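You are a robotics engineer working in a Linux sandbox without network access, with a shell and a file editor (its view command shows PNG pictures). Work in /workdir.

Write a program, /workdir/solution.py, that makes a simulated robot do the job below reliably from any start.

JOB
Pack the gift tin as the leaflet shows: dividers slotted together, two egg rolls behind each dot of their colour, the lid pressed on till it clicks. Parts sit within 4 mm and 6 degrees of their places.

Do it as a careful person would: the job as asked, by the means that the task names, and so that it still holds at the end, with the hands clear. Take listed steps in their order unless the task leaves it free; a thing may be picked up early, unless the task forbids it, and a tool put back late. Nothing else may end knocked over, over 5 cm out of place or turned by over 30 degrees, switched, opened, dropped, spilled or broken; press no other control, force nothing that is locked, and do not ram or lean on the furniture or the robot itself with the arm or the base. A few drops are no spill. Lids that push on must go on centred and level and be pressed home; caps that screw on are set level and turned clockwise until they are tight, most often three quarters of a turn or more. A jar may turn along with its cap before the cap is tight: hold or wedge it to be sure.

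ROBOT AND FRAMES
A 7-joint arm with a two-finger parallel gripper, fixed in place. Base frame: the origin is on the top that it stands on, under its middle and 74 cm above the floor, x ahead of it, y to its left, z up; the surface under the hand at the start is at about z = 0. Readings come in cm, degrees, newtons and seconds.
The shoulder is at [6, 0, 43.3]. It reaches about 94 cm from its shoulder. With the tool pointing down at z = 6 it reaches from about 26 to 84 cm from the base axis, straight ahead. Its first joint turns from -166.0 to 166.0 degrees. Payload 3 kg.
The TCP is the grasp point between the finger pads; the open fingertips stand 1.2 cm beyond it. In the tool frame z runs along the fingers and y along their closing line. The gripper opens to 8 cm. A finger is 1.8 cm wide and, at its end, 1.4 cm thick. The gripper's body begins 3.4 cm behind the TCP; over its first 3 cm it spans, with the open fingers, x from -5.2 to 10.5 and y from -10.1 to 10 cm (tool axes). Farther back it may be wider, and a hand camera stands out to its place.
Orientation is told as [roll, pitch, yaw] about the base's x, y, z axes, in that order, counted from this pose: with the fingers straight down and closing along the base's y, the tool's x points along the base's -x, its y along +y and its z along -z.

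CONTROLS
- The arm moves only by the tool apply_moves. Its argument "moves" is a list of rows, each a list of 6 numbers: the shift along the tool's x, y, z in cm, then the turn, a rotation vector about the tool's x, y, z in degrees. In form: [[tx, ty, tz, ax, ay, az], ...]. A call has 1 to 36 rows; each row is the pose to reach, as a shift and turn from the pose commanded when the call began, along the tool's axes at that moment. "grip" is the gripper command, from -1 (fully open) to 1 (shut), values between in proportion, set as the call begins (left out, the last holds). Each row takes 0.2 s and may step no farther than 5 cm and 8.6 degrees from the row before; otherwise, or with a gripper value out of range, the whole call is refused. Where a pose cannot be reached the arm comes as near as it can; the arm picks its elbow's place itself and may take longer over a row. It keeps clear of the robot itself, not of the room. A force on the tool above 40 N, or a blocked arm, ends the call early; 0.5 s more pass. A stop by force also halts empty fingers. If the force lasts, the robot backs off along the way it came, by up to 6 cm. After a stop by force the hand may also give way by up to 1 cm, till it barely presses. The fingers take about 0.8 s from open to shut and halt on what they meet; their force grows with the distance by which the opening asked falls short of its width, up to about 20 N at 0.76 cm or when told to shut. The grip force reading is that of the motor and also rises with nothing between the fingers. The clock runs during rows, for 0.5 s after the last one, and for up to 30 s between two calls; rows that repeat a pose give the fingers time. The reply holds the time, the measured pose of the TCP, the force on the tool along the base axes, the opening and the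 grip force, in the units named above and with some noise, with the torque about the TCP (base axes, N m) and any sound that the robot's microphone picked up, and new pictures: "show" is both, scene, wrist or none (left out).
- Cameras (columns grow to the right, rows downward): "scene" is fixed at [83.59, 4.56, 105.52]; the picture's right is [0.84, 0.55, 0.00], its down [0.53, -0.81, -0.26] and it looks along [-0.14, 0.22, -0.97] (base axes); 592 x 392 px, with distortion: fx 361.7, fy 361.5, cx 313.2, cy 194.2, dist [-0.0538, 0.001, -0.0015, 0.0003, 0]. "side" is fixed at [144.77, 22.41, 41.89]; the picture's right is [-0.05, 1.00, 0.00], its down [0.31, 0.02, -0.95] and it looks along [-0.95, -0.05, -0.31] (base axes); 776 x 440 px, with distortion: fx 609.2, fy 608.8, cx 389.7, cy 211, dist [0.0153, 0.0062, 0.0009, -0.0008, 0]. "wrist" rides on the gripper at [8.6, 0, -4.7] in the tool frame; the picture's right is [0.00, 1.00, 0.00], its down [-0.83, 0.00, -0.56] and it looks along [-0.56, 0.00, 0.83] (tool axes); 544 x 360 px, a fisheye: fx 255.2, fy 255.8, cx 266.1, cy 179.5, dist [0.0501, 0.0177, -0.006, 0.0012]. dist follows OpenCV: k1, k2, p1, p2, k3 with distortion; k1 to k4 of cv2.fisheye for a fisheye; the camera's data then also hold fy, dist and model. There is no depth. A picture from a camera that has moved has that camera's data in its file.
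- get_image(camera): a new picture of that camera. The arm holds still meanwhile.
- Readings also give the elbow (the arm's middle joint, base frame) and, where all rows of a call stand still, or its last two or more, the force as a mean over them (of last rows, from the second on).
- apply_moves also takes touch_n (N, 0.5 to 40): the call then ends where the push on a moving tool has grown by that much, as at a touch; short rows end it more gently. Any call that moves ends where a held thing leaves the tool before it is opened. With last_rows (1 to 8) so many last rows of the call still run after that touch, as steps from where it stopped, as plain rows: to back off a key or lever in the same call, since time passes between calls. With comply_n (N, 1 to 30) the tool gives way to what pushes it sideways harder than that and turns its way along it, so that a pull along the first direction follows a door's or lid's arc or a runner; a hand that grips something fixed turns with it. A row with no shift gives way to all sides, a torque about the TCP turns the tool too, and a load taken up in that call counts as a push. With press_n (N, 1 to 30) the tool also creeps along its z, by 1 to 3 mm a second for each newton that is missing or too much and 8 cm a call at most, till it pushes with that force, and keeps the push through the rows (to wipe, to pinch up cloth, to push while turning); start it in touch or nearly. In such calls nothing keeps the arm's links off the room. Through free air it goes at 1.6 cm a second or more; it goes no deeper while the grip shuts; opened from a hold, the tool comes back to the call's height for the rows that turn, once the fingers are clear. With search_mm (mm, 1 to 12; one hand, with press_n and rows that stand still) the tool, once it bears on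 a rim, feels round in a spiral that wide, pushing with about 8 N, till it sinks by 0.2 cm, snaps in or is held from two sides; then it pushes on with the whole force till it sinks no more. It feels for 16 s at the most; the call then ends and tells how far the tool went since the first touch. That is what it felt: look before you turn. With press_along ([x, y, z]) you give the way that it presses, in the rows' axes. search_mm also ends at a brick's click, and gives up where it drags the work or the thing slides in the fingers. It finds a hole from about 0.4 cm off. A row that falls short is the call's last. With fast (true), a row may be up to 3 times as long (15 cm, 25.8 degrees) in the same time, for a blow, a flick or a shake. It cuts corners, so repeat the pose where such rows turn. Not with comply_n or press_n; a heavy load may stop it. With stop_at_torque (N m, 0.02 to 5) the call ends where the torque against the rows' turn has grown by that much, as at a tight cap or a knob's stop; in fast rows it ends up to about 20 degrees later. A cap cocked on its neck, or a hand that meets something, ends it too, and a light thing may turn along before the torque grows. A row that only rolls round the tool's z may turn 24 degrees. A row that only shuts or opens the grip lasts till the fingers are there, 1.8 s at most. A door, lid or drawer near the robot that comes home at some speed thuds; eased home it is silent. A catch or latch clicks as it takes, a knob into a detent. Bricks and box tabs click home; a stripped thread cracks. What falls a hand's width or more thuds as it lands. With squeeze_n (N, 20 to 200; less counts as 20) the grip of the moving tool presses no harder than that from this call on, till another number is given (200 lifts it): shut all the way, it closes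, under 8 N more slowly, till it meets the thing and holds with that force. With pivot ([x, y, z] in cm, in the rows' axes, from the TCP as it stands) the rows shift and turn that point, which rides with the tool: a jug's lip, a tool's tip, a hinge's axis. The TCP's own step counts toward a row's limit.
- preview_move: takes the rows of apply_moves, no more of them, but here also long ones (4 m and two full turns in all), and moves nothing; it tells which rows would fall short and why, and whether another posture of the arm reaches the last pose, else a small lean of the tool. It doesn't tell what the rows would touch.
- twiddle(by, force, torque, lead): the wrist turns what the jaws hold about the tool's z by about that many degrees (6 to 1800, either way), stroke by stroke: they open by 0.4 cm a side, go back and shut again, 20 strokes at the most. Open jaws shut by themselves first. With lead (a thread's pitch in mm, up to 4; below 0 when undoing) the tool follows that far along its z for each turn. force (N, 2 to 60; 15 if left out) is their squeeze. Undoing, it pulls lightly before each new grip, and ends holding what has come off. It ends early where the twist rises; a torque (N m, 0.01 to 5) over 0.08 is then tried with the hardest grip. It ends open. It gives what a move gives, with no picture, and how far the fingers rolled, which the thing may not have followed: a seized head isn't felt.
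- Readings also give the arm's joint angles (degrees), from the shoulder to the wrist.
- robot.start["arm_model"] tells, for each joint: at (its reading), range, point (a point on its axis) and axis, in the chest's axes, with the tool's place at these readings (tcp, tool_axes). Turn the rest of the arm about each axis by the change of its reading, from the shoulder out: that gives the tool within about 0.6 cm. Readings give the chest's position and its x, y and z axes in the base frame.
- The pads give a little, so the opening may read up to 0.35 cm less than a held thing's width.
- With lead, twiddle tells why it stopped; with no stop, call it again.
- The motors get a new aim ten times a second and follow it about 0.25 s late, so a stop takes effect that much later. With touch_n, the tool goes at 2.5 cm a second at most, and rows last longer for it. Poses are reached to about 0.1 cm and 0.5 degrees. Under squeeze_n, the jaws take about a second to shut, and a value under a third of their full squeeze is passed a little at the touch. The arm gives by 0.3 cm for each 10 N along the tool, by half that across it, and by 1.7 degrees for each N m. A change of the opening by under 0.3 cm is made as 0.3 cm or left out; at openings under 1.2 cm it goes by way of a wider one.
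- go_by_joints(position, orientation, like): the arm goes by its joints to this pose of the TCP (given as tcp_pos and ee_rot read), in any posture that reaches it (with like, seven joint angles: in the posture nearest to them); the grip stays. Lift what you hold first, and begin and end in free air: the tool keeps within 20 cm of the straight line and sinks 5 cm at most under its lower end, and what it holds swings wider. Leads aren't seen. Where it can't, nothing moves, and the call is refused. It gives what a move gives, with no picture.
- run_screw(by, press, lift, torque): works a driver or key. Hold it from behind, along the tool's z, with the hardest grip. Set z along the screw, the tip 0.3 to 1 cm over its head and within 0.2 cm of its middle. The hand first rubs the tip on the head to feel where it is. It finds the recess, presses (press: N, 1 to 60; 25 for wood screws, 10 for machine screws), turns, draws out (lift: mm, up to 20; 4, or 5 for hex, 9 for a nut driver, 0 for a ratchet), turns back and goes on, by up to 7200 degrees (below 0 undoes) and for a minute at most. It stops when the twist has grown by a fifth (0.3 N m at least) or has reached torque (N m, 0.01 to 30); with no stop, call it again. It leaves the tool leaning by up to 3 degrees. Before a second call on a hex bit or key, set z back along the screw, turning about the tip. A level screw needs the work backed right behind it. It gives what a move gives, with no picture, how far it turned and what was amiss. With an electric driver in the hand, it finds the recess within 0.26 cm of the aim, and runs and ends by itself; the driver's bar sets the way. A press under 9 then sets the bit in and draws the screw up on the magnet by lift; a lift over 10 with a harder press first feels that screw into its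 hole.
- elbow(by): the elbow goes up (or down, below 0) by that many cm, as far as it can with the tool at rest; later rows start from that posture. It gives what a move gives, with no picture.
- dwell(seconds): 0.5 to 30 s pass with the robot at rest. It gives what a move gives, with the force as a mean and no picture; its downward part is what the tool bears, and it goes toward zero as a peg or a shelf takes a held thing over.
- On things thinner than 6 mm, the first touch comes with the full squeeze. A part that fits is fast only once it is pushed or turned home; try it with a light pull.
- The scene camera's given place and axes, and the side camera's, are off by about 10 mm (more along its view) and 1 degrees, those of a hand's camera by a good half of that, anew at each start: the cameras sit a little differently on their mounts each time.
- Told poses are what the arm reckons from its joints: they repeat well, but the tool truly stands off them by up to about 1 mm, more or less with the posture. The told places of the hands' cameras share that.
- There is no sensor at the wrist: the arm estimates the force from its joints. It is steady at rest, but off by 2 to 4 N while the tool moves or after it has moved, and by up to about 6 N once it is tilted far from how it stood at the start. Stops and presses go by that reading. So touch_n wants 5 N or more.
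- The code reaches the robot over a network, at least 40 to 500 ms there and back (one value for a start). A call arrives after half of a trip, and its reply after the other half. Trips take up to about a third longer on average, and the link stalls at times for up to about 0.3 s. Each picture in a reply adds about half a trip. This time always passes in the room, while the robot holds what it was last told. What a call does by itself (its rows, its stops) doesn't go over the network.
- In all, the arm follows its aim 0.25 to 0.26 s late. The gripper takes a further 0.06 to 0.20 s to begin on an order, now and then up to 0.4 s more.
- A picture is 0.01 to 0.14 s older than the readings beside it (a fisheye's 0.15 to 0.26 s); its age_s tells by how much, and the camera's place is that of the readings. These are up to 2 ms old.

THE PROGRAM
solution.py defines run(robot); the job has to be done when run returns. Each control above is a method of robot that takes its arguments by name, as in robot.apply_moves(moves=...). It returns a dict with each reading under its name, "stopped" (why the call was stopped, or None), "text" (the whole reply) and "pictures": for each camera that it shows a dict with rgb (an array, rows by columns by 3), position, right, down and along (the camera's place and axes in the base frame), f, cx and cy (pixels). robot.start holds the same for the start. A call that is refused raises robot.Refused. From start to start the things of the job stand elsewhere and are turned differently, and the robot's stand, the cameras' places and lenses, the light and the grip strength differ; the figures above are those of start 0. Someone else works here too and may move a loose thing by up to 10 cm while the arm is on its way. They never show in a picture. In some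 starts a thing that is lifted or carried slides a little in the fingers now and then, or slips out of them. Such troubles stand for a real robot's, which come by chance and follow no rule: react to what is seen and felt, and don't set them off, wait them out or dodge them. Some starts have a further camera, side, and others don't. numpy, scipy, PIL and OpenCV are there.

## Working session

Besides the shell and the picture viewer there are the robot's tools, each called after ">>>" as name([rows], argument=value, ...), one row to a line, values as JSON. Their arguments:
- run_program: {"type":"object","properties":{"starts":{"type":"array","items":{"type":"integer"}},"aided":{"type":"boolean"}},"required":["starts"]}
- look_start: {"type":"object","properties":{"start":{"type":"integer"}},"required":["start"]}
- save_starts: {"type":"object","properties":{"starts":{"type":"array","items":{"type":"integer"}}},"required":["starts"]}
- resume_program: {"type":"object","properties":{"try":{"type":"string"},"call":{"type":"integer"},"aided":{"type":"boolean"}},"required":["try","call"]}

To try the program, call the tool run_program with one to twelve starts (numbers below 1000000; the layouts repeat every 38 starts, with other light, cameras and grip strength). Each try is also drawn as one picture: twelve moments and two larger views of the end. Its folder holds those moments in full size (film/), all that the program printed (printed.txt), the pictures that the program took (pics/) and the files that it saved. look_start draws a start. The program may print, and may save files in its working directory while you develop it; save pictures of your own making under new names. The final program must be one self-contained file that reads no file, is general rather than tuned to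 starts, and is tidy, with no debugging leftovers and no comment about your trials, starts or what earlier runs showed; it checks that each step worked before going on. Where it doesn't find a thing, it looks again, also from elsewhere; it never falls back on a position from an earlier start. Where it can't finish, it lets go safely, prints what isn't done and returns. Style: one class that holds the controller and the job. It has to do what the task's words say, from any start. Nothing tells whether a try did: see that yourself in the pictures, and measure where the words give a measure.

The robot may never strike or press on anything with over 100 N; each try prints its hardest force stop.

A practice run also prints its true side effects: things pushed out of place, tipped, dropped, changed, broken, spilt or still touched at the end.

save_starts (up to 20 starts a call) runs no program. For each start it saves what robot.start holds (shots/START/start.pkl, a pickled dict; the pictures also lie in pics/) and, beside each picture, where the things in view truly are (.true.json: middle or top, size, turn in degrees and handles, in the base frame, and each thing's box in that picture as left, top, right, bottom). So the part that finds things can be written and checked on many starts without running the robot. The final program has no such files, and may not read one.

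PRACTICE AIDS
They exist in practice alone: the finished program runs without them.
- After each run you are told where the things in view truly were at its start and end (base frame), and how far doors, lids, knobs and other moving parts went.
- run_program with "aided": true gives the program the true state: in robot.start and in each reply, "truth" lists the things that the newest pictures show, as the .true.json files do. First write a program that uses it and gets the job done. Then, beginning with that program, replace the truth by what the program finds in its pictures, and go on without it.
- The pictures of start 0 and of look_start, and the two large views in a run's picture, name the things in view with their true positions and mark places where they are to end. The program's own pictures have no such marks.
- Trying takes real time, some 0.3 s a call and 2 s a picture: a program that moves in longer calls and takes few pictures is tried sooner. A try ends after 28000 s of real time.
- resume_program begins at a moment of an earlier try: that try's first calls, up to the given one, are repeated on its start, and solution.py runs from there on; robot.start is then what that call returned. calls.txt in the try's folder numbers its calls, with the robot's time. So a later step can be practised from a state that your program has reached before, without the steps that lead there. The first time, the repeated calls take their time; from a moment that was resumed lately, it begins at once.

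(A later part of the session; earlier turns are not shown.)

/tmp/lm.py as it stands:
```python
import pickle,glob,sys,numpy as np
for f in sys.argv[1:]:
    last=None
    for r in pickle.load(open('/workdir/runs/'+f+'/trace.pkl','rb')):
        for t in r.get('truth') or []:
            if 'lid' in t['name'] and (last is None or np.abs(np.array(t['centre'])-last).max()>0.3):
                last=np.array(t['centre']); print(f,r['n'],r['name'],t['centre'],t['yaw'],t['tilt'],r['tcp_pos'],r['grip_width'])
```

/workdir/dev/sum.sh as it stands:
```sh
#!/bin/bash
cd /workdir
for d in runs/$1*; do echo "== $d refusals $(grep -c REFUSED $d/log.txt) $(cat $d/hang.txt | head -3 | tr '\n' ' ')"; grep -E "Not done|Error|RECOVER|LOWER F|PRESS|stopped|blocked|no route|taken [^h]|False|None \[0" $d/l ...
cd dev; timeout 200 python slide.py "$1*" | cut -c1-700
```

>>> run_program(starts=[116,124,125,126,127,128,129,130,131,132,133,134], aided=true)

```text
start 116: the program ran to its end; ended at 766 s after 496 calls; force stops 0; side effects: none; picture: runs/039_start116/film.png
truly, at the start (base frame, cm): long divider middle [22.3, 25.7, 5.1], turned 9.0 degrees; short divider middle [17.3, 16.3, 5.1], turned 99.0 degrees; short divider middle [21.5, 16.9, 5.1], turned 99.0 degrees; short divider middle [25.6, 17.6, 5.1], turned 99.0 degrees; short divider middle [29.8, 18.2, 5.1], turned 99.0 degrees; plain egg roll middle [74.1, 33.9, 5.1], turned -108.0 degrees; plain egg roll middle [68.0, 30.2, 5.1], turned -61.0 degrees; cocoa egg roll middle [81.1, 25.9, 5.1], turned -14.0 degrees; cocoa egg roll middle [65.4, 36.8, 5.1], turned 33.0 degrees; green tea egg roll middle [63.6, 31.7, 5.1], turned 80.0 degrees; green tea egg roll middle [78.4, 32.4, 5.1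], turned 127.0 degrees; strawberry egg roll middle [72.4, 28.8, 5.1], turned 174.0 degrees; strawberry egg roll middle [82.8, 31.0, 5.1], turned -139.0 degrees; black sesame egg roll middle [69.7, 35.3, 5.1], turned -92.0 degrees; black sesame egg roll middle [76.7, 27.3, 5.1], turned -45.0 degrees; gift tin lid middle [21.0, 39.8, 2.2], turned 4.0 degrees
truly, at the end (base frame, cm): long divider middle [43.2, 26.8, 5.4], turned 0.0 degrees; short divider middle [47.1, 26.8, 5.4], turned 90.0 degrees; short divider middle [44.4, 26.9, 5.4], turned 90.0 degrees; short divider middle [41.8, 26.9, 5.4], turned 90.0 degrees; short divider middle [39.2, 26.8, 5.4], turned 90.0 degrees; plain egg roll middle [37.7, 28.1, 5.8], turned -30.0 degrees; plain egg roll middle [37.8, 25.5, 5.8], turned -103.0 degrees; cocoa egg roll middle [40.4, 25.5, 5.8], turned -86.0 degrees; cocoa egg roll middle [40.4, 28.1, 5.8], turned 6.0 degrees; green tea egg roll middle [43.1, 25.5, 5.8], turned 129.0 degrees; green tea egg roll middle [43.1, 28.1, 5.8], turned 71.0 degrees; strawberry egg roll middle [45.7, 25.4, 5.8], turned 132.0 degrees; strawberry egg roll middle [45.7, 28.0, 5.8], turned 135.0 degrees; black sesame egg roll middle [48.4, 28.0, 5.8], turned -45.0 degrees; black sesame egg roll middle [48.4, 25.4, 5.8], turned -87.0 degrees; gift tin lid middle [43.1, 26.8, 8.4], turned 0.0 degrees

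start 124: the program ran to its end; ended at 724 s after 487 calls; force stops 0; side effects: none; picture: runs/039_start124/film.png
truly, at the start (base frame, cm): long divider middle [27.4, 26.1, 5.1], turned 37.0 degrees; short divider middle [27.4, 15.5, 5.1], turned 127.0 degrees; short divider middle [30.8, 18.0, 5.1], turned 127.0 degrees; short divider middle [34.2, 20.5, 5.1], turned 127.0 degrees; short divider middle [37.6, 23.0, 5.1], turned 127.0 degrees; plain egg roll middle [77.6, 31.6, 5.1], turned -93.0 degrees; plain egg roll middle [72.6, 26.5, 5.1], turned -46.0 degrees; cocoa egg roll middle [86.4, 25.7, 5.1], turned 1.0 degrees; cocoa egg roll middle [68.4, 32.2, 5.1], turned 48.0 degrees; green tea egg roll middle [68.1, 26.8, 5.1], turned 95.0 degrees; green tea egg roll middle [82.2, 31.4, 5.1], turned 142.0 degrees; strawberry egg roll middle [77.2, 26.3, 5.1], turned -171.0 degrees; strawberry egg roll middle [86.7, 31.1, 5.1], turned -124.0 degrees; black sesame egg roll middle [73.0, 31.9, 5.1], turned -77.0 degrees; black sesame egg roll middle [81.8, 26.0, 5.1], turned -30.0 degrees; gift tin lid middle [31.1, 46.8, 2.2], turned -7.0 degrees
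truly, at the end (base frame, cm): long divider middle [53.1, 26.8, 5.4], turned 0.0 degrees; short divider middle [57.0, 26.8, 5.4], turned 90.0 degrees; short divider middle [54.4, 26.9, 5.4], turned -90.0 degrees; short divider middle [51.7, 26.8, 5.4], turned 90.0 degrees; short divider middle [49.1, 26.8, 5.4], turned -90.0 degrees; plain egg roll middle [47.8, 25.6, 5.8], turned -105.0 degrees; plain egg roll middle [47.9, 28.2, 5.8], turned 0.0 degrees; cocoa egg roll middle [50.5, 28.1, 5.8], turned -101.0 degrees; cocoa egg roll middle [50.4, 25.5, 5.8], turned 22.0 degrees; green tea egg roll middle [53.0, 28.1, 5.8], turned 128.0 degrees; green tea egg roll middle [53.1, 25.6, 5.8], turned 55.0 degrees; strawberry egg roll middle [55.7, 28.1, 5.8], turned -123.0 degrees; strawberry egg roll middle [55.7, 25.5, 5.8], turned 120.0 degrees; black sesame egg roll middle [58.4, 25.5, 5.8], turned -45.0 degrees; black sesame egg roll middle [58.4, 28.1, 5.8], turned -72.0 degrees; gift tin lid middle [53.1, 26.8, 8.5], turned 0.0 degrees

start 125: the program ran to its end; ended at 842 s after 495 calls; force stops 0; side effects: none; picture: runs/039_start125/film.png
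truly, at the start (base frame, cm): long divider middle [29.9, 59.8, 5.1], turned -116.0 degrees; short divider middle [25.1, 69.2, 5.1], turned -26.0 degrees; short divider middle [23.2, 65.5, 5.1], turned -26.0 degrees; short divider middle [21.4, 61.7, 5.1], turned -26.0 degrees; short divider middle [19.5, 57.9, 5.1], turned -26.0 degrees; plain egg roll middle [34.2, 5.4, 5.1], turned 152.0 degrees; plain egg roll middle [31.6, 12.0, 5.1], turned -161.0 degrees; cocoa egg roll middle [25.2, -0.2, 5.1], turned -114.0 degrees; cocoa egg roll middle [38.5, 13.5, 5.1], turned -67.0 degrees; green tea egg roll middle [33.7, 16.1, 5.1], turned -20.0 degrees; green tea egg roll middle [32.1, 1.3, 5.1], turned 27.0 degrees; strawberry egg roll middle [29.4, 7.9, 5.1], turned 74.0 degrees; strawberry egg roll middle [29.9, -2.7, 5.1], turned 121.0 degrees; black sesame egg roll middle [36.4, 9.5, 5.1], turned 168.0 degrees; black sesame egg roll middle [27.3, 3.8, 5.1], turned -145.0 degrees; gift tin lid middle [41.1, 58.9, 2.2], turned -87.0 degrees
truly, at the end (base frame, cm): long divider middle [26.8, 37.0, 5.4], turned -90.0 degrees; short divider middle [26.8, 40.9, 5.4], turned -1.0 degrees; short divider middle [26.8, 38.4, 5.4], turned 0.0 degrees; short divider middle [26.8, 35.6, 5.4], turned 0.0 degrees; short divider middle [26.7, 33.1, 5.4], turned 0.0 degrees; plain egg roll middle [28.1, 42.2, 5.8], turned -135.0 degrees; plain egg roll middle [25.5, 42.4, 5.8], turned -118.0 degrees; cocoa egg roll middle [25.5, 39.6, 5.8], turned -60.0 degrees; cocoa egg roll middle [28.0, 39.7, 5.8], turned -40.0 degrees; green tea egg roll middle [25.5, 37.0, 5.8], turned 23.0 degrees; green tea egg roll middle [28.1, 36.9, 5.8], turned 70.0 degrees; strawberry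 egg roll middle [25.5, 34.4, 5.8], turned 87.0 degrees; strawberry egg roll middle [28.0, 34.4, 5.8], turned 180.0 degrees; black sesame egg roll middle [28.1, 31.7, 5.8], turned -165.0 degrees; black sesame egg roll middle [25.5, 31.7, 5.8], turned -118.0 degrees; gift tin lid middle [26.8, 37.0, 8.5], turned -90.0 degrees

start 126: the program ran to its end; ended at 876 s after 506 calls; force stops 0; side effects: none; picture: runs/039_start126/film.png
truly, at the start (base frame, cm): long divider middle [27.3, 19.5, 5.1], turned -2.0 degrees; short divider middle [20.8, 11.2, 5.1], turned 88.0 degrees; short divider middle [25.0, 11.1, 5.1], turned 88.0 degrees; short divider middle [29.2, 11.0, 5.1], turned 88.0 degrees; short divider middle [33.4, 10.8, 5.1], turned 88.0 degrees; plain egg roll middle [77.9, 31.2, 5.1], turned -94.0 degrees; plain egg roll middle [72.9, 26.1, 5.1], turned -47.0 degrees; cocoa egg roll middle [86.7, 25.2, 5.1], turned 0.0 degrees; cocoa egg roll middle [68.7, 31.8, 5.1], turned 47.0 degrees; green tea egg roll middle [68.3, 26.4, 5.1], turned 94.0 degrees; green tea egg roll middle [82.5, 30.9, 5.1], turned 141.0 degrees; strawberry egg roll middle [77.5, 25.8, 5.1], turned -172.0 degrees; strawberry egg roll middle [87.1, 30.6, 5.1], turned -125.0 degrees; black sesame egg roll middle [73.3, 31.5, 5.1], turned -78.0 degrees; black sesame egg roll middle [82.1, 25.5, 5.1], turned -31.0 degrees; gift tin lid middle [36.6, 31.0, 2.2], turned 0.0 degrees
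truly, at the end (base frame, cm): long divider middle [48.1, 21.9, 5.4], turned 0.0 degrees; short divider middle [52.0, 21.8, 5.4], turned 90.0 degrees; short divider middle [49.4, 21.9, 5.4], turned 90.0 degrees; short divider middle [46.7, 21.8, 5.4], turned 89.0 degrees; short divider middle [44.1, 21.9, 5.4], turned 90.0 degrees; plain egg roll middle [42.7, 20.5, 5.8], turned 180.0 degrees; plain egg roll middle [42.7, 23.1, 5.8], turned 15.0 degrees; cocoa egg roll middle [45.4, 23.2, 5.8], turned -116.0 degrees; cocoa egg roll middle [45.3, 20.5, 5.8], turned 96.0 degrees; green tea egg roll middle [48.0, 23.0, 5.8], turned 128.0 degrees; green tea egg roll middle [48.0, 20.5, 5.8], turned 25.0 degrees; strawberry egg roll middle [50.7, 23.1, 5.8], turned -108.0 degrees; strawberry egg roll middle [50.6, 20.5, 5.8], turned 104.0 degrees; black sesame egg roll middle [53.3, 20.5, 5.8], turned -29.0 degrees; black sesame egg roll middle [53.3, 23.1, 5.8], turned -72.0 degrees; gift tin lid middle [48.0, 21.8, 8.5], turned 0.0 degrees

start 127: the program ran to its end; ended at 846 s after 485 calls; force stops 0; side effects: none; picture: runs/039_start127/film.png
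truly, at the start (base frame, cm): long divider middle [27.2, 58.7, 5.1], turned -112.0 degrees; short divider middle [21.7, 67.7, 5.1], turned -22.0 degrees; short divider middle [20.1, 63.8, 5.1], turned -22.0 degrees; short divider middle [18.6, 59.9, 5.1], turned -22.0 degrees; short divider middle [17.0, 56.1, 5.1], turned -22.0 degrees; plain egg roll middle [35.9, 11.1, 5.1], turned -179.0 degrees; plain egg roll middle [30.5, 15.6, 5.1], turned -132.0 degrees; cocoa egg roll middle [30.6, 1.8, 5.1], turned -85.0 degrees; cocoa egg roll middle [35.8, 20.3, 5.1], turned -38.0 degrees; green tea egg roll middle [30.4, 20.2, 5.1], turned 9.0 degrees; green tea egg roll middle [36.0, 6.5, 5.1], turned 56.0 degrees; strawberry egg roll middle [30.5, 11.0, 5.1], turned 103.0 degrees; strawberry egg roll middle [36.0, 1.9, 5.1], turned 150.0 degrees; black sesame egg roll middle [35.9, 15.7, 5.1], turned -163.0 degrees; black sesame egg roll middle [30.6, 6.4, 5.1], turned -116.0 degrees; gift tin lid middle [40.4, 64.2, 2.2], turned -77.0 degrees
truly, at the end (base frame, cm): long divider middle [26.9, 37.0, 5.4], turned -90.0 degrees; short divider middle [26.8, 41.0, 5.4], turned 0.0 degrees; short divider middle [26.8, 38.3, 5.4], turned 0.0 degrees; short divider middle [26.8, 35.7, 5.4], turned 1.0 degrees; short divider middle [26.8, 33.1, 5.4], turned 0.0 degrees; plain egg roll middle [28.1, 42.3, 5.8], turned -180.0 degrees; plain egg roll middle [25.5, 42.3, 5.8], turned -103.0 degrees; cocoa egg roll middle [25.5, 39.7, 5.8], turned 4.0 degrees; cocoa egg roll middle [28.2, 39.6, 5.8], turned -10.0 degrees; green tea egg roll middle [25.5, 37.0, 5.8], turned 39.0 degrees; green tea egg roll middle [28.1, 37.1, 5.8], turned 101.0 degrees; strawberry egg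 roll middle [25.5, 34.4, 5.8], turned 146.0 degrees; strawberry egg roll middle [28.0, 34.4, 5.8], turned -167.0 degrees; black sesame egg roll middle [28.2, 31.7, 5.8], turned -149.0 degrees; black sesame egg roll middle [25.6, 31.7, 5.8], turned -72.0 degrees; gift tin lid middle [26.8, 37.0, 8.4], turned -90.0 degrees

start 128: the program ran to its end; ended at 888 s after 486 calls; force stops 0; side effects: none; picture: runs/039_start128/film.png
truly, at the start (base frame, cm): long divider middle [28.4, 32.8, 5.1], turned 5.0 degrees; short divider middle [22.9, 23.7, 5.1], turned 95.0 degrees; short divider middle [27.1, 24.1, 5.1], turned 95.0 degrees; short divider middle [31.3, 24.5, 5.1], turned 95.0 degrees; short divider middle [35.4, 24.9, 5.1], turned 95.0 degrees; plain egg roll middle [77.9, 17.7, 5.1], turned -95.0 degrees; plain egg roll middle [72.8, 12.7, 5.1], turned -48.0 degrees; cocoa egg roll middle [86.6, 11.5, 5.1], turned -1.0 degrees; cocoa egg roll middle [68.7, 18.5, 5.1], turned 46.0 degrees; green tea egg roll middle [68.2, 13.1, 5.1], turned 93.0 degrees; green tea egg roll middle [82.4, 17.3, 5.1], turned 140.0 degrees; strawberry egg roll middle [77.4, 12.3, 5.1], turned -173.0 degrees; strawberry egg roll middle [87.0, 16.9, 5.1], turned -126.0 degrees; black sesame egg roll middle [73.3, 18.1, 5.1], turned -79.0 degrees; black sesame egg roll middle [82.0, 11.9, 5.1], turned -32.0 degrees; gift tin lid middle [28.8, 41.4, 2.2], turned 2.0 degrees
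truly, at the end (base frame, cm): long divider middle [53.1, 26.9, 5.4], turned 0.0 degrees; short divider middle [57.1, 26.9, 5.4], turned 90.0 degrees; short divider middle [54.5, 26.9, 5.4], turned 91.0 degrees; short divider middle [51.8, 26.8, 5.4], turned 90.0 degrees; short divider middle [49.2, 26.9, 5.4], turned 90.0 degrees; plain egg roll middle [47.8, 25.5, 5.8], turned -30.0 degrees; plain egg roll middle [47.8, 28.2, 5.8], turned 3.0 degrees; cocoa egg roll middle [50.4, 28.2, 5.8], turned -40.0 degrees; cocoa egg roll middle [50.4, 25.6, 5.8], turned 81.0 degrees; green tea egg roll middle [53.1, 28.2, 5.8], turned 129.0 degrees; green tea egg roll middle [53.0, 25.6, 5.8], turned 116.0 degrees; strawberry egg roll middle [55.6, 28.1, 5.8], turned 179.0 degrees; strawberry egg roll middle [55.7, 25.6, 5.8], turned -166.0 degrees; black sesame egg roll middle [58.4, 25.6, 5.8], turned -90.0 degrees; black sesame egg roll middle [58.3, 28.2, 5.8], turned 33.0 degrees; gift tin lid middle [53.1, 26.9, 8.4], turned 0.0 degrees

start 129: the program ran to its end; ended at 717 s after 484 calls; force stops 0; side effects: none; picture: runs/039_start129/film.png
truly, at the start (base frame, cm): long divider middle [25.3, 60.8, 5.1], turned -107.0 degrees; short divider middle [19.1, 69.4, 5.1], turned -17.0 degrees; short divider middle [17.8, 65.4, 5.1], turned -17.0 degrees; short divider middle [16.6, 61.4, 5.1], turned -17.0 degrees; short divider middle [15.3, 57.4, 5.1], turned -17.0 degrees; plain egg roll middle [35.2, 12.8, 5.1], turned -168.0 degrees; plain egg roll middle [28.9, 16.2, 5.1], turned -121.0 degrees; cocoa egg roll middle [31.8, 2.7, 5.1], turned -74.0 degrees; cocoa egg roll middle [33.3, 21.8, 5.1], turned -27.0 degrees; green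 tea egg roll middle [28.0, 20.7, 5.1], turned 20.0 degrees; green tea egg roll middle [36.1, 8.3, 5.1], turned 67.0 degrees; strawberry egg roll middle [29.9, 11.7, 5.1], turned 114.0 degrees; strawberry egg roll middle [37.1, 3.8, 5.1], turned 161.0 degrees; black sesame egg roll middle [34.2, 17.3, 5.1], turned -152.0 degrees; black sesame egg roll middle [30.8, 7.2, 5.1], turned -105.0 degrees; gift tin lid middle [38.1, 54.5, 2.2], turned -58.0 degrees
truly, at the end (base frame, cm): long divider middle [26.8, 37.1, 5.4], turned -90.0 degrees; short divider middle [26.8, 41.0, 5.4], turned 0.0 degrees; short divider middle [26.8, 38.3, 5.4], turned -1.0 degrees; short divider middle [26.8, 35.7, 5.4], turned 0.0 degrees; short divider middle [26.8, 33.1, 5.4], turned 1.0 degrees; plain egg roll middle [28.1, 42.4, 5.8], turned -180.0 degrees; plain egg roll middle [25.6, 42.3, 5.8], turned -88.0 degrees; cocoa egg roll middle [25.5, 39.7, 5.8], turned 4.0 degrees; cocoa egg roll middle [28.1, 39.7, 5.8], turned -24.0 degrees; green tea egg roll middle [25.5, 37.1, 5.8], turned 39.0 degrees; green tea egg roll middle [28.0, 37.1, 5.8], turned 86.0 degrees; strawberry egg roll middle [25.5, 34.3, 5.8], turned 147.0 degrees; strawberry egg roll middle [28.1, 34.3, 5.8], turned -151.0 degrees; black sesame egg roll middle [28.1, 31.6, 5.8], turned -134.0 degrees; black sesame egg roll middle [25.5, 31.7, 5.8], turned -72.0 degrees; gift tin lid middle [26.8, 37.1, 8.5], turned -90.0 degrees

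start 130: the program ran to its end; ended at 976 s after 494 calls; force stops 0; side effects: none; picture: runs/039_start130/film.png
truly, at the start (base frame, cm): long divider middle [26.0, 59.0, 5.1], turned -87.0 degrees; short divider middle [17.3, 64.9, 5.1], turned 3.0 degrees; short divider middle [17.4, 60.7, 5.1], turned 3.0 degrees; short divider middle [17.6, 56.5, 5.1], turned 3.0 degrees; short divider middle [17.8, 52.3, 5.1], turned 3.0 degrees; plain egg roll middle [33.2, 8.0, 5.1], turned 158.0 degrees; plain egg roll middle [29.9, 14.3, 5.1], turned -155.0 degrees; cocoa egg roll middle [24.7, 1.5, 5.1], turned -108.0 degrees; cocoa egg roll middle [36.7, 16.5, 5.1], turned -61.0 degrees; green tea egg roll middle [31.7, 18.6, 5.1], turned -14.0 degrees; green tea egg roll middle [31.4, 3.8, 5.1], turned 33.0 degrees; strawberry egg roll middle [28.2, 10.1, 5.1], turned 80.0 degrees; strawberry egg roll middle [29.7, -0.5, 5.1], turned 127.0 degrees; black sesame egg roll middle [34.9, 12.3, 5.1], turned 174.0 degrees; black sesame egg roll middle [26.4, 5.8, 5.1], turned -139.0 degrees; gift tin lid middle [44.5, 62.2, 2.2], turned -93.0 degrees
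truly, at the end (base frame, cm): long divider middle [26.8, 37.0, 5.4], turned -90.0 degrees; short divider middle [26.8, 40.9, 5.4], turned 0.0 degrees; short divider middle [26.8, 38.3, 5.4], turned 0.0 degrees; short divider middle [26.8, 35.6, 5.4], turned 0.0 degrees; short divider middle [26.8, 33.0, 5.4], turned 0.0 degrees; plain egg roll middle [28.2, 42.3, 5.8], turned -150.0 degrees; plain egg roll middle [25.3, 42.2, 5.8], turned -148.0 degrees; cocoa egg roll middle [25.6, 39.7, 5.8], turned 19.0 degrees; cocoa egg roll middle [28.0, 39.6, 5.8], turned -38.0 degrees; green tea egg roll middle [25.5, 37.0, 5.8], turned 9.0 degrees; green tea egg roll middle [28.1, 37.1, 5.8], turned 70.0 degrees; strawberry egg roll middle [25.4, 34.4, 5.8], turned 87.0 degrees; strawberry egg roll middle [28.2, 34.4, 5.8], turned 180.0 degrees; black sesame egg roll middle [28.2, 31.7, 5.8], turned -150.0 degrees; black sesame egg roll middle [25.6, 31.7, 5.8], turned -102.0 degrees; gift tin lid middle [26.8, 37.0, 8.5], turned -90.0 degrees

start 131: the program ran to its end; ended at 721 s after 482 calls; force stops 0; side effects: none; picture: runs/039_start131/film.png
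truly, at the start (base frame, cm): long divider middle [28.6, 27.0, 5.1], turned 7.0 degrees; short divider middle [23.4, 17.8, 5.1], turned 97.0 degrees; short divider middle [27.5, 18.4, 5.1], turned 97.0 degrees; short divider middle [31.7, 18.9, 5.1], turned 97.0 degrees; short divider middle [35.9, 19.4, 5.1], turned 97.0 degrees; plain egg roll middle [82.0, 18.8, 5.1], turned -102.0 degrees; plain egg roll middle [76.4, 14.5, 5.1], turned -55.0 degrees; cocoa egg roll middle [89.9, 11.6, 5.1], turned -8.0 degrees; cocoa egg roll middle [73.0, 20.8, 5.1], turned 39.0 degrees; green tea egg roll middle [71.9, 15.5, 5.1], turned 86.0 degrees; green tea egg roll middle [86.5, 17.9, 5.1], turned 133.0 degrees; strawberry egg roll middle [80.9, 13.6, 5.1], turned 180.0 degrees; strawberry egg roll middle [91.0, 16.9, 5.1], turned -133.0 degrees; black sesame egg roll middle [77.5, 19.8, 5.1], turned -86.0 degrees; black sesame egg roll middle [85.4, 12.6, 5.1], turned -39.0 degrees; gift tin lid middle [33.1, 39.9, 2.2], turned 21.0 degrees
truly, at the end (base frame, cm): long divider middle [53.1, 26.9, 5.4], turned 0.0 degrees; short divider middle [57.1, 26.9, 5.4], turned 90.0 degrees; short divider middle [54.4, 26.9, 5.4], turned 90.0 degrees; short divider middle [51.8, 26.9, 5.4], turned 90.0 degrees; short divider middle [49.1, 26.9, 5.4], turned 90.0 degrees; plain egg roll middle [47.7, 28.1, 5.8], turned -135.0 degrees; plain egg roll middle [47.7, 25.5, 5.8], turned -88.0 degrees; cocoa egg roll middle [50.4, 25.5, 5.8], turned -100.0 degrees; cocoa egg roll middle [50.4, 28.2, 5.8], turned 81.0 degrees; green tea egg roll middle [53.1, 25.5, 5.8], turned 83.0 degrees; green tea egg roll middle [53.0, 28.2, 5.8], turned 70.0 degrees; strawberry egg roll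 middle [55.7, 25.5, 5.8], turned -107.0 degrees; strawberry egg roll middle [55.6, 28.2, 5.8], turned 120.0 degrees; black sesame egg roll middle [58.3, 28.1, 5.8], turned -103.0 degrees; black sesame egg roll middle [58.3, 25.5, 5.8], turned -72.0 degrees; gift tin lid middle [53.0, 26.9, 8.5], turned 0.0 degrees

start 132: the program ran to its end; ended at 744 s after 466 calls; force stops 0; side effects: none; picture: runs/039_start132/film.png
truly, at the start (base frame, cm): long divider middle [41.5, 25.5, 5.1], turned 18.0 degrees; short divider middle [38.1, 15.5, 5.1], turned 108.0 degrees; short divider middle [42.1, 16.8, 5.1], turned 108.0 degrees; short divider middle [46.1, 18.1, 5.1], turned 108.0 degrees; short divider middle [50.1, 19.4, 5.1], turned 108.0 degrees; plain egg roll middle [79.7, 16.6, 5.1], turned -93.0 degrees; plain egg roll middle [74.9, 11.4, 5.1], turned -46.0 degrees; cocoa egg roll middle [88.6, 10.7, 5.1], turned 1.0 degrees; cocoa egg roll middle [70.5, 17.0, 5.1], turned 48.0 degrees; green tea egg roll middle [70.3, 11.6, 5.1], turned 95.0 degrees; green tea egg roll middle [84.3, 16.3, 5.1], turned 142.0 degrees; strawberry egg roll middle [79.5, 11.2, 5.1], turned -171.0 degrees; strawberry egg roll middle [88.9, 16.1, 5.1], turned -124.0 degrees; black sesame egg roll middle [75.1, 16.8, 5.1], turned -77.0 degrees; black sesame egg roll middle [84.0, 10.9, 5.1], turned -30.0 degrees; gift tin lid middle [52.2, 39.7, 2.2], turned -19.0 degrees
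truly, at the end (base frame, cm): long divider middle [63.1, 26.9, 5.4], turned 0.0 degrees; short divider middle [67.0, 26.9, 5.4], turned 91.0 degrees; short divider middle [64.5, 26.8, 5.4], turned 90.0 degrees; short divider middle [61.7, 26.9, 5.4], turned 91.0 degrees; short divider middle [59.2, 26.9, 5.4], turned -90.0 degrees; plain egg roll middle [57.7, 25.5, 5.8], turned -60.0 degrees; plain egg roll middle [57.7, 28.2, 5.8], turned 2.0 degrees; cocoa egg roll middle [60.4, 28.1, 5.8], turned -26.0 degrees; cocoa egg roll middle [60.4, 25.6, 5.8], turned 50.0 degrees; green tea egg roll middle [63.0, 28.1, 5.8], turned 112.0 degrees; green tea egg roll middle [63.0, 25.6, 5.8], turned 115.0 degrees; strawberry egg roll middle [65.7, 28.2, 5.8], turned -168.0 degrees; strawberry egg roll middle [65.7, 25.6, 5.8], turned -150.0 degrees; black sesame egg roll middle [68.3, 25.6, 5.8], turned -74.0 degrees; black sesame egg roll middle [68.4, 28.2, 5.8], turned -27.0 degrees; gift tin lid middle [63.1, 26.9, 8.4], turned 0.0 degrees

start 133: the program ran to its end; ended at 758 s after 487 calls; force stops 0; side effects: none; picture: runs/039_start133/film.png
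truly, at the start (base frame, cm): long divider middle [21.8, 50.5, 5.1], turned -92.0 degrees; short divider middle [13.6, 57.1, 5.1], turned -2.0 degrees; short divider middle [13.4, 52.9, 5.1], turned -2.0 degrees; short divider middle [13.2, 48.7, 5.1], turned -2.0 degrees; short divider middle [13.1, 44.5, 5.1], turned -2.0 degrees; plain egg roll middle [39.0, -3.3, 5.1], turned 157.0 degrees; plain egg roll middle [35.8, 3.0, 5.1], turned -156.0 degrees; cocoa egg roll middle [30.5, -9.7, 5.1], turned -109.0 degrees; cocoa egg roll middle [42.5, 5.2, 5.1], turned -62.0 degrees; green tea egg roll middle [37.5, 7.2, 5.1], turned -15.0 degrees; green tea egg roll middle [37.2, -7.6, 5.1], turned 32.0 degrees; strawberry egg roll middle [34.0, -1.2, 5.1], turned 79.0 degrees; strawberry egg roll middle [35.5, -11.8, 5.1], turned 126.0 degrees; black sesame egg roll middle [40.8, 0.9, 5.1], turned 173.0 degrees; black sesame egg roll middle [32.2, -5.5, 5.1], turned -140.0 degrees; gift tin lid middle [33.9, 52.0, 2.2], turned -64.0 degrees
truly, at the end (base frame, cm): long divider middle [26.8, 27.1, 5.4], turned -90.0 degrees; short divider middle [26.8, 31.0, 5.4], turned 0.0 degrees; short divider middle [26.8, 28.4, 5.4], turned 0.0 degrees; short divider middle [26.8, 25.8, 5.4], turned 0.0 degrees; short divider middle [26.7, 23.1, 5.4], turned 0.0 degrees; plain egg roll middle [28.1, 32.3, 5.8], turned 180.0 degrees; plain egg roll middle [25.5, 32.3, 5.8], turned -89.0 degrees; cocoa egg roll middle [25.5, 29.8, 5.8], turned 19.0 degrees; cocoa egg roll middle [28.1, 29.7, 5.8], turned -11.0 degrees; green tea egg roll middle [25.5, 27.0, 5.8], turned 22.0 degrees; green tea egg roll middle [28.1, 27.1, 5.8], turned 86.0 degrees; strawberry egg roll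 middle [25.5, 24.4, 5.8], turned 148.0 degrees; strawberry egg roll middle [28.1, 24.4, 5.8], turned -166.0 degrees; black sesame egg roll middle [28.2, 21.8, 5.8], turned -150.0 degrees; black sesame egg roll middle [25.4, 21.6, 5.8], turned -87.0 degrees; gift tin lid middle [26.8, 27.1, 8.5], turned -90.0 degrees

start 134: the program ran to its end; ended at 702 s after 468 calls; force stops 0; side effects: none; picture: runs/039_start134/film.png
truly, at the start (base frame, cm): long divider middle [22.9, 60.8, 5.1], turned -56.0 degrees; short divider middle [12.3, 61.2, 5.1], turned 34.0 degrees; short divider middle [14.6, 57.8, 5.1], turned 34.0 degrees; short divider middle [17.0, 54.3, 5.1], turned 34.0 degrees; short divider middle [19.3, 50.8, 5.1], turned 34.0 degrees; plain egg roll middle [40.9, 9.3, 5.1], turned -174.0 degrees; plain egg roll middle [35.0, 13.3, 5.1], turned -127.0 degrees; cocoa egg roll middle [36.5, -0.4, 5.1], turned -80.0 degrees; cocoa egg roll middle [39.9, 18.5, 5.1], turned -33.0 degrees; green tea egg roll middle [34.5, 17.9, 5.1], turned 14.0 degrees; green tea egg roll middle [41.4, 4.7, 5.1], turned 61.0 degrees; strawberry egg roll middle [35.5, 8.7, 5.1], turned 108.0 degrees; strawberry egg roll middle [41.8, 0.2, 5.1], turned 155.0 degrees; black sesame egg roll middle [40.4, 13.9, 5.1], turned -158.0 degrees; black sesame egg roll middle [36.0, 4.2, 5.1], turned -111.0 degrees; gift tin lid middle [37.8, 52.2, 2.2], turned -64.0 degrees
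truly, at the end (base frame, cm): long divider middle [26.8, 37.1, 5.4], turned -90.0 degrees; short divider middle [26.8, 41.1, 5.4], turned 0.0 degrees; short divider middle [26.8, 38.4, 5.4], turned 0.0 degrees; short divider middle [26.7, 35.8, 5.4], turned 0.0 degrees; short divider middle [26.7, 33.1, 5.4], turned 0.0 degrees; plain egg roll middle [28.2, 42.4, 5.8], turned -150.0 degrees; plain egg roll middle [25.7, 42.4, 5.8], turned -43.0 degrees; cocoa egg roll middle [25.6, 39.8, 5.8], turned -11.0 degrees; cocoa egg roll middle [28.1, 39.6, 5.8], turned 20.0 degrees; green tea egg roll middle [25.5, 37.0, 5.8], turned 38.0 degrees; green tea egg roll middle [28.1, 37.1, 5.8], turned 101.0 degrees; strawberry egg roll middle [25.6, 34.4, 5.8], turned 132.0 degrees; strawberry egg roll middle [28.1, 34.4, 5.8], turned -166.0 degrees; black sesame egg roll middle [28.1, 31.7, 5.8], turned -119.0 degrees; black sesame egg roll middle [25.5, 31.7, 5.8], turned -57.0 degrees; gift tin lid middle [26.8, 37.1, 8.4], turned -90.0 degrees
```

```bash
cd /workdir; dev/sum.sh 039 2>&1 | cut -c1-200 | head -80; grep -h -c snap runs/039_start*/log.txt | tr '\n' ' '; cat runs/039_start*/printed.txt | head
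```

```text
== runs/039_start116 refusals 0 
== runs/039_start124 refusals 7 
== runs/039_start125 refusals 0 
[#461 t770] taken lid w 8.01 0.0 tilt 12 [0. 0. 0.] [ 60.  54.   4.  71. -10.  66. -26.]
[#464 t773] taken lid w 8.01 0.1 tilt 12 [0. 0. 0.] [ 60.  58.   4.  70. -10.  63. -25.]
== runs/039_start126 refusals 4 
== runs/039_start127 refusals 0 
== runs/039_start128 refusals 0 
  #476 apply t868 [ 0.    0.    0.21 -0.   -0.    0.  ] p[53.07 26.81 10.02] F[-0.3  0.4  1.2] w5.88/20.3 stopped in row 2: the force on the tool changed by as much as wa
== runs/039_start129 refusals 0 
== runs/039_start130 refusals 0 
== runs/039_start131 refusals 0 
== runs/039_start132 refusals 0 
== runs/039_start133 refusals 2 
== runs/039_start134 refusals 0 
039_start116 456 #378 strawberr go_by z31 d[-0.2  0.1  0.5] w1.91/0.6 
039_start124 440 #61 short div go_by z19 d[0.2 0.1 0.1] w0.14/41.8  | #202 plain egg go_by z25 d[0.1 0.1 0.2] w1.93/0.1  | #388 strawberr go_by z33 d[ 0.  -0.1  0.2] w1.93/2.3 
039_start125 454 #272 cocoa egg go_by z19 d[0.  0.1 0.2] w1.89/0.6 
039_start126 460 
039_start127 445 #193 plain egg go_by z24 d[-0.2  0.   0.4] w1.92/0.6  | #199 plain egg apply z15 d[-0.1 -0.   0.2] w1.92/1.3 
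039_start128 447 #437 black ses go_by z19 d[ 0.  -0.   0.3] w1.92/0.7 
039_start129 444 
039_start130 455 
039_start131 442 #202 plain egg go_by z32 d[-0.  -0.1  0.2] w1.90/0.5  | #206 plain egg apply z18 d[-0.   0.1  0.2] w1.90/0.8  | #368 strawberr apply z20 d[-0.1 -0.   0.2] w1.87/1.9 
039_start132 427 #372 strawberr go_by z25 d[-0.2  0.1  0.2] w1.89/1.0 
039_start133 445 #200 plain egg go_by z20 d[-0.1  0.   0.3] w1.93/0.1 
039_start134 428 
1 1 1 1 1 1 1 1 1 1 1 1 
```

View /workdir/runs/039_start116/film.png

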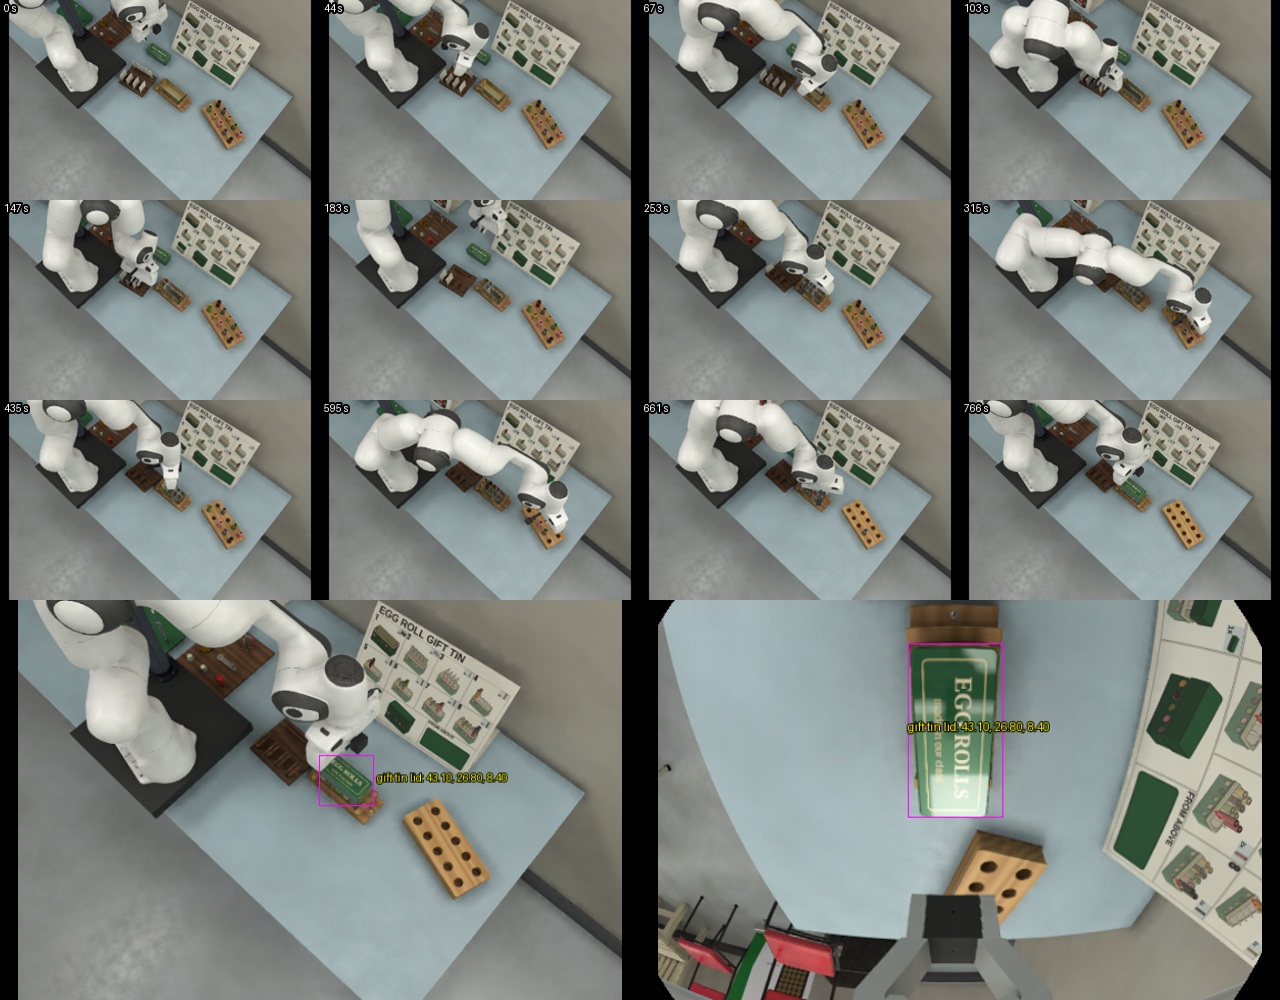

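```bash
cd /workdir; python /tmp/lm.py 039 2>&1 | tail -20; grep -n -A22 "track lid anew" runs/039_start125/log.txt | tail -30 | cut -c1-220; echo; tail -22 runs/039_start116/log.txt | cut -c1-200; echo; tail -14 runs/039_start128/log.txt | cut -c1-260
```

```text
Traceback (most recent call last):
  File "/tmp/lm.py", line 4, in <module>
    for r in pickle.load(open('/workdir/runs/'+f+'/trace.pkl','rb')):
                         ~~~~^^^^^^^^^^^^^^^^^^^^^^^^^^^^^^^^^^^^^^
FileNotFoundError: [Errno 2] No such file or directory: '/workdir/runs/039/trace.pkl'
118:[#454 t753] track lid anew True [0.81, 0.55] [ 1.92 -0.99  0.    0.    0.   -1.35]
119-[#454 t753] leaflet [0.34] [ 0.06 -0.29 -0.06 -0.02  0.04 -0.58]
120-[#454 t753] TAKE lid None [41.02 58.97  0.  ]
121-[#458 t760] track lid  True [0.92, 0.69, 0.72] [ 0.01 -0.    0.01  0.    0.    0.06]
122-[#461 t770] taken lid w 8.01 0.0 tilt 12 [0. 0. 0.] [ 60.  54.   4.  71. -10.  66. -26.]
123-[#461 t770] TAKE lid None [41.01 58.96  0.01]
124-[#464 t773] track lid  True [0.88, 0.88, 0.62] [ 7.26 -2.63  0.02  0.    0.    0.33]
125-[#464 t773] taken lid w 8.01 0.1 tilt 12 [0. 0. 0.] [ 60.  58.   4.  70. -10.  63. -25.]
126-[#464 t773] TAKE lid None [38.73 51.58  0.04]
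127-[#468 t781] track lid  True [0.9, 0.66, 0.62] [ 0.02  0.   -0.01  0.    0.    0.05]
128-[#476 t802] taken hand w 5.88 20.1 tilt -0 [-0.01 -0.    2.89] [ 55.  36.   3. 113.  -4.  31. -33.]
129-[#480 t806] track tin  True [0.48] [ 0.01 -0.05 -0.01  0.02 -0.02  0.12]
130-[#480 t806] in_hand [0.75, 0.48] [ 0.01 -0.01  0.02 -0.05  0.05 -0.  ] | before true-belief [ 0.06  0.06 -0.03] dyaw 0.3 tilt 0(0.1) | after true-belief [ 0.05  0.07 -0.06] dyaw 0.3 tilt 0(0.2)
131-  #486 apply t823 [0 0 0 0 0 0] p[26.76 37.    9.  ] F[-1.3 -1.6  1.7] w7.98/0.1  snap 
132-[#491 t832] track tin  True [0.85] [ 0.01  0.    0.12  0.03 -0.   -0.37]
133-  #493 apply t839 [ 0.03 -0.04  5.22 -0.    0.    0.  ] p[26.81 37.08 11.88] F[-0.4 -1.2  4.7] w0.00/12.8 stopped in row 22: the force on the tool changed by as much as was asked; the commanded po  
134-[#494 t840] press True z 11.88 true-belief [ 0.04  0.07 -0.03] dyaw 0.4 tilt 0(0.2)
135-[#495 t842] END

[#429 t649] taken hand w 1.87 1.0 tilt -0 [-0.05  0.    6.97] [ 31.  49.  -3.  81.   3.  50. -44.]
[#432 t652] track tin  True [0.55] [ 0.05 -0.02  0.01  0.05 -0.01  0.03]
[#432 t652] lower true-belief [ 0.02  0.01 -0.03] dyaw 0.0 tilt 0(0.5)
[#440 t665] shows tin True [] c0.56 m0.04 [-0.1  0. ] true-belief [-0.03  0.02  0.05] dyaw 0.0 tilt 0(0.4)
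[#440 t665] TAKE roll black sesame [76.79 27.22  0.83]
[#444 t671] track block  True [0.71] [ 0.02  0.01 -0.01  0.    0.    0.  ]
[#449 t679] grip 2.18/0.2 1.91/1.1
[#451 t683] taken hand w 1.91 1.0 tilt 0 [-0.02  0.    7.02] [ 19.  56.   2.  69.  -2.  56. -50.]
[#454 t687] track tin  True [0.48] [-0.04 -0.   -0.03 -0.02  0.01 -0.14]
[#454 t687] lower true-belief [-0.01  0.04 -0.05] dyaw 0.0 tilt 0(0.3)
[#462 t699] shows tin True [] c0.74 m0.13 [-0.2  0. ] true-belief [-0.01  0.1   0.07] dyaw 0.0 tilt 0(0.4)
[#464 t702] track lid anew True [0.95, 0.58] [-0.01 -0.   -0.01  0.    0.   -0.07]
[#464 t702] leaflet [0.54] [-0.  0.  0.  0. -0.  0.]
[#464 t702] TAKE lid None [21.09 39.78  0.03]
[#468 t708] track lid  True [0.85, 0.61, 0.61] [-0.07  0.04 -0.01  0.    0.   -0.07]
[#477 t727] taken hand w 5.89 20.0 tilt 0 [-0.03  0.    2.87] [ 80.  18.  -8. 150.  12.  13.  56.]
[#481 t731] track tin  True [0.23] [ 0.  0.  0.  0. -0.  0.]
[#481 t731] in_hand [0.68, 0.38] [-0.07 -0.   -0.09 -0.03  0.05 -0.03] | before true-belief [-0.07 -0.03 -0.12] dyaw 0.1 tilt 0(0.4) | after true-belief [-0.01 -0.03 -0.03] dyaw 0.2 tilt 0(0.4)
[#492 t757] track tin  True [0.84] [ 0.    0.02  0.12  0.01 -0.01 -0.2 ]
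  #494 apply t763 [-0.05  0.05  5.19  0.    0.   -0.  ] p[43.12 26.78 11.75] F[ 1.1 -0.3  0.9] w0.00/25.8 stopped in row 22: the force on the tool changed by as much as was asked; the commanded po sna
[#495 t765] press True z 11.75 true-belief [ 0.    0.04 -0.1 ] dyaw 0.3 tilt 0(0.4)
[#496 t766] END

[#439 t789] lower true-belief [ 0.01 -0.01 -0.28] dyaw 0.0 tilt 1(1.0)
[#450 t808] shows tin True [] c0.61 m0.10 [-0.1  0.2] true-belief [-0.02 -0.02  0.06] dyaw 0.0 tilt 0(0.7)
[#452 t812] track lid anew True [0.87, 0.51] [-0.4  -0.22  0.02  0.    0.   -1.81]
[#452 t812] leaflet [0.49] [ 0. -0.  0. -0.  0. -0.]
[#452 t812] TAKE lid None [28.8  41.52  0.02]
[#456 t820] track lid  True [0.77, 0.5, 0.51] [-0.05 -0.03  0.02  0.    0.    0.06]
[#467 t844] taken hand w 5.88 20.5 tilt 0 [-0.07  0.    3.66] [ 80.  22. -15. 141.  18.  19.  46.]
[#471 t850] track tin  True [0.5] [-0.09  0.06 -0.02 -0.01  0.03 -0.14]
[#471 t850] in_hand [0.85, 0.62] [-0.08 -0.02  0.03 -0.24  0.1   0.02] | before true-belief [-0.01 -0.01 -0.05] dyaw 0.6 tilt 1(0.7) | after true-belief [ 0.06 -0.01 -0.08] dyaw 0.6 tilt 1(0.8)
  #476 apply t868 [ 0.    0.    0.21 -0.   -0.    0.  ] p[53.07 26.81 10.02] F[-0.3  0.4  1.2] w5.88/20.3 stopped in row 2: the force on the tool changed by as much as was asked; the commanded pos  
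[#482 t876] track tin  True [0.74] [ 0.    0.02  0.13 -0.    0.    0.26]
  #484 apply t884 [-0.05 -0.01  5.16  0.   -0.   -0.  ] p[53.06 26.82 11.71] F[-8.1 -4.3 25.3] w0.00/15.0  snap 
[#485 t886] press True z 11.71 true-belief [ 0.05  0.03 -0.14] dyaw -0.3 tilt 0(0.7)
[#486 t887] END
```

```bash
cd /workdir; cat dev/p2_arm.py; awk 'length>120' dev/p[0-9]_*.py; python -m pyflakes dev/p1_vision.py 2>&1 | head -3
```

```text
# ---------------------------------------------------------------- the arm

SHOULDER, UPPER_ARM, FOREARM, WRIST = np.array([(6, 0, 43.3), (8.25, 0, 31.6), (-8.25, 0, 38.4), (-8.8, 0, 20.7)])
RANGES = np.array([(-164, 164), (-99, 99), (-164, 164), (33, 174), (-164, 164), (-33, 179), (-209, 119)], float)
HAND_BALLS = np.array([(x, y, -4.5, 1.1) for x in (-0.9, 0.9) for y in np.linspace(-9, 9, 11)]
                      + [(0, y, -7.6, 3.0) for y in np.linspace(-7.3, 7.3, 6)]
                      + [(-4.4, -0.9, -5.2, 1.0), (-4.4, 0.9, -5.2, 1.0), (-3.6, 0, -7, 2.2), (9.2, 0, -5.6, 2.2),
                         (6.5, 0, -7.3, 1.0), (0, -6, -13.5, 3.0), (0, 0, -12.5, 4.5), (0, 0, -16.5, 4.5)])


def spin(axis, angles):
    """Rotation matrices about the y (1) or z (2) axis, for an array of angles."""
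    c, s = np.cos(np.radians(angles)), np.sin(np.radians(angles))
    i, j = (axis + 1) % 3, (axis + 2) % 3
    R = np.zeros(np.shape(angles) + (3, 3))
    R[..., axis, axis], R[..., i, i], R[..., j, j], R[..., j, i], R[..., i, j] = 1, c, c, s, -s
    return R


def links(q):
    """Elbow, wrist and tool poses for rows of joint angles."""
    q = np.atleast_2d(q).T
    R = spin(2, q[0]) @ spin(1, q[1]) @ spin(2, q[2])
    elbow = SHOULDER + R @ UPPER_ARM
    R = R @ spin(1, q[3])
    wrist = elbow + R @ FOREARM
    R = R @ spin(2, q[4]) @ spin(1, q[5])
    tools = np.tile(np.eye(4), (len(R), 1, 1))
    tools[:, :3, 3], tools[:, :3, :3] = wrist + R @ WRIST, R @ spin(2, q[6])
    return elbow, wrist, tools


def postures(T):
    """Rows of joint angles that put the tool at pose T, with the last joint stepped through its range."""
    q7, wrist_side, shoulder_side = [a.ravel() for a in np.meshgrid(np.arange(-206, 118, 3.0), (1, -1), (1, -1))]
    R = T[:3, :3] @ spin(2, -q7)
    d = T[:3, 3] - R @ WRIST - SHOULDER
    bend = ((d ** 2).sum(1) - UPPER_ARM @ UPPER_ARM - FOREARM @ FOREARM) / (2 * norm(UPPER_ARM) * norm(FOREARM))
    straight = np.arctan2(UPPER_ARM[0], UPPER_ARM[2]) - np.arctan2(FOREARM[0], FOREARM[2])
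    q4 = np.degrees(straight + np.arccos(np.clip(bend, -1, 1)))
    a, _, b = (spin(1, -q4) @ UPPER_ARM + FOREARM).T
    x, y, z = np.einsum("nij,ni->jn", R, d)
    sine = -y / a
    cosine = wrist_side * np.sqrt(np.maximum(1 - sine ** 2, 0))
    q5 = np.degrees(np.arctan2(sine, cosine))
    q6 = (np.degrees(np.arctan2(a * cosine, b) - np.arctan2(x, z)) + 90) % 360 - 90
    R = R @ spin(1, -q6) @ spin(2, -q5) @ spin(1, -q4)
    s = shoulder_side
    q1, q2, q3 = np.degrees([np.arctan2(s * R[:, 1, 2], s * R[:, 0, 2]), s * np.arccos(np.clip(R[:, 2, 2], -1, 1)),
                             np.arctan2(s * R[:, 2, 1], -s * R[:, 2, 0])])
    q = np.stack([q1, q2, q3, q4, q5, q6, q7], 1)
    return q[(np.abs(bend) < 1) & (np.abs(sine) < 1) & ((q > RANGES[:, 0] + 2) & (q < RANGES[:, 1] - 2)).all(1)]


def strain(q):
    """How awkward rows of joint angles are: near the ends of their ranges, twisted, or folded up."""
    q = np.atleast_2d(q)
    spare = np.minimum(q - RANGES[:, 0], RANGES[:, 1] - q)
    _, wrist, tools = links(q)
    flange = tools[:, :3, 3] - WRIST[2] * tools[:, :3, 2]
    crowded = sum(np.maximum(23 - norm((p - SHOULDER)[:, :2], axis=1), 0) for p in (wrist, flange))
    return ((3 * np.exp(-spare / 9)).sum(1) + (q[:, 2] / 90) ** 2 + (q[:, 4] / 90) ** 2
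            + np.maximum(q[:, 3] - 163, 0) / 3 + 0.7 * crowded)


@functools.lru_cache(4096)
def least_strain(entries):
    """How awkward the arm is at best with the tool at the pose that has these entries."""
    q = postures(np.reshape(entries, (4, 4)))
    return strain(q).min() if len(q) else np.inf


def obstacle(T, x, y, z, rounding=0.0):
    span = limits(x, y, z)
    return np.r_[inv(T @ pose(span.mean(1)))[:3].ravel(), (span[:, 1] - span[:, 0]) / 2, rounding]


def gaps(balls, obstacles):
    """For each row of balls (x, y, z, radius), the least distance to the obstacles."""
    o = np.array(obstacles)
    back = o[:, :12].reshape(-1, 3, 4)
    local = (balls[..., :3] @ back[:, :, :3].reshape(-1, 3).T).reshape(balls.shape[:-1] + (-1, 3)) + back[:, :, 3]
    out = np.abs(local) - o[:, 12:15]
    distance = norm(np.maximum(out, 0), axis=-1) + np.minimum(out.max(-1), 0) - o[:, 15]
    return (distance - balls[..., 3:]).min((-2, -1))


def finger_balls(opening):
    return np.array([(0, s * (opening / 2 + y), z, 0.95) for s in (-1, 1)
                     for y, z in ((0.6, 0.3), (0.7, -1.0), (1.7, -2.4))])


def part_balls(kind):
    x, y = HALF[kind]
    return np.array([(u, v, z, 0) for u in np.linspace(-x, x, int(x) + 2) for v in (-y, y) for z in (0, 2, 4)])


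STAND = [obstacle(pose(), 200, 200, (-20, 0)), obstacle(pose(), (-20, 14.5), (-14, 22), (0, 10)),
         obstacle(pose((-16.5, 17, 0)), 0, 0, (0, 150), 4.0)]
COLUMN = [obstacle(pose(), (-3, 6), 0.5, (10, 16), 6.8), obstacle(pose(), (6, 6), 0, (10, 44), 5.8)]


def hand_gaps(tools, balls, obstacles):
    """For an array of tool poses, how far the balls that ride on the tool keep from everything."""
    tools = np.asarray(tools)
    middles = balls[:, :3] @ tools[:, :3, :3].transpose(0, 2, 1) + tools[:, None, :3, 3]
    return gaps(np.concatenate([middles, np.tile(balls[:, 3:], (len(tools), 1, 1))], 2), STAND + COLUMN + obstacles)


def arm_gaps(q, obstacles):
    """For rows of joint angles, how far the arm's links keep from the room."""
    elbow, wrist, tools = links(q)
    chain = [(tools[:, :3, 3] - WRIST[2] * tools[:, :3, 2], 6.0), (wrist, 8.5), ((2 * wrist + elbow) / 3, 8.5),
             ((wrist + 2 * elbow) / 3, 8.0), (elbow, 10.0), ((elbow + SHOULDER) / 2, 8.0)]
    return gaps(np.stack([np.c_[p, np.full(len(p), r)] for p, r in chain], 1), STAND + obstacles)


def between(a, b):
    return np.linspace(a, b, int(np.abs(b - a).max() / 2) + 3)
python3.13: No module named pyflakes
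```

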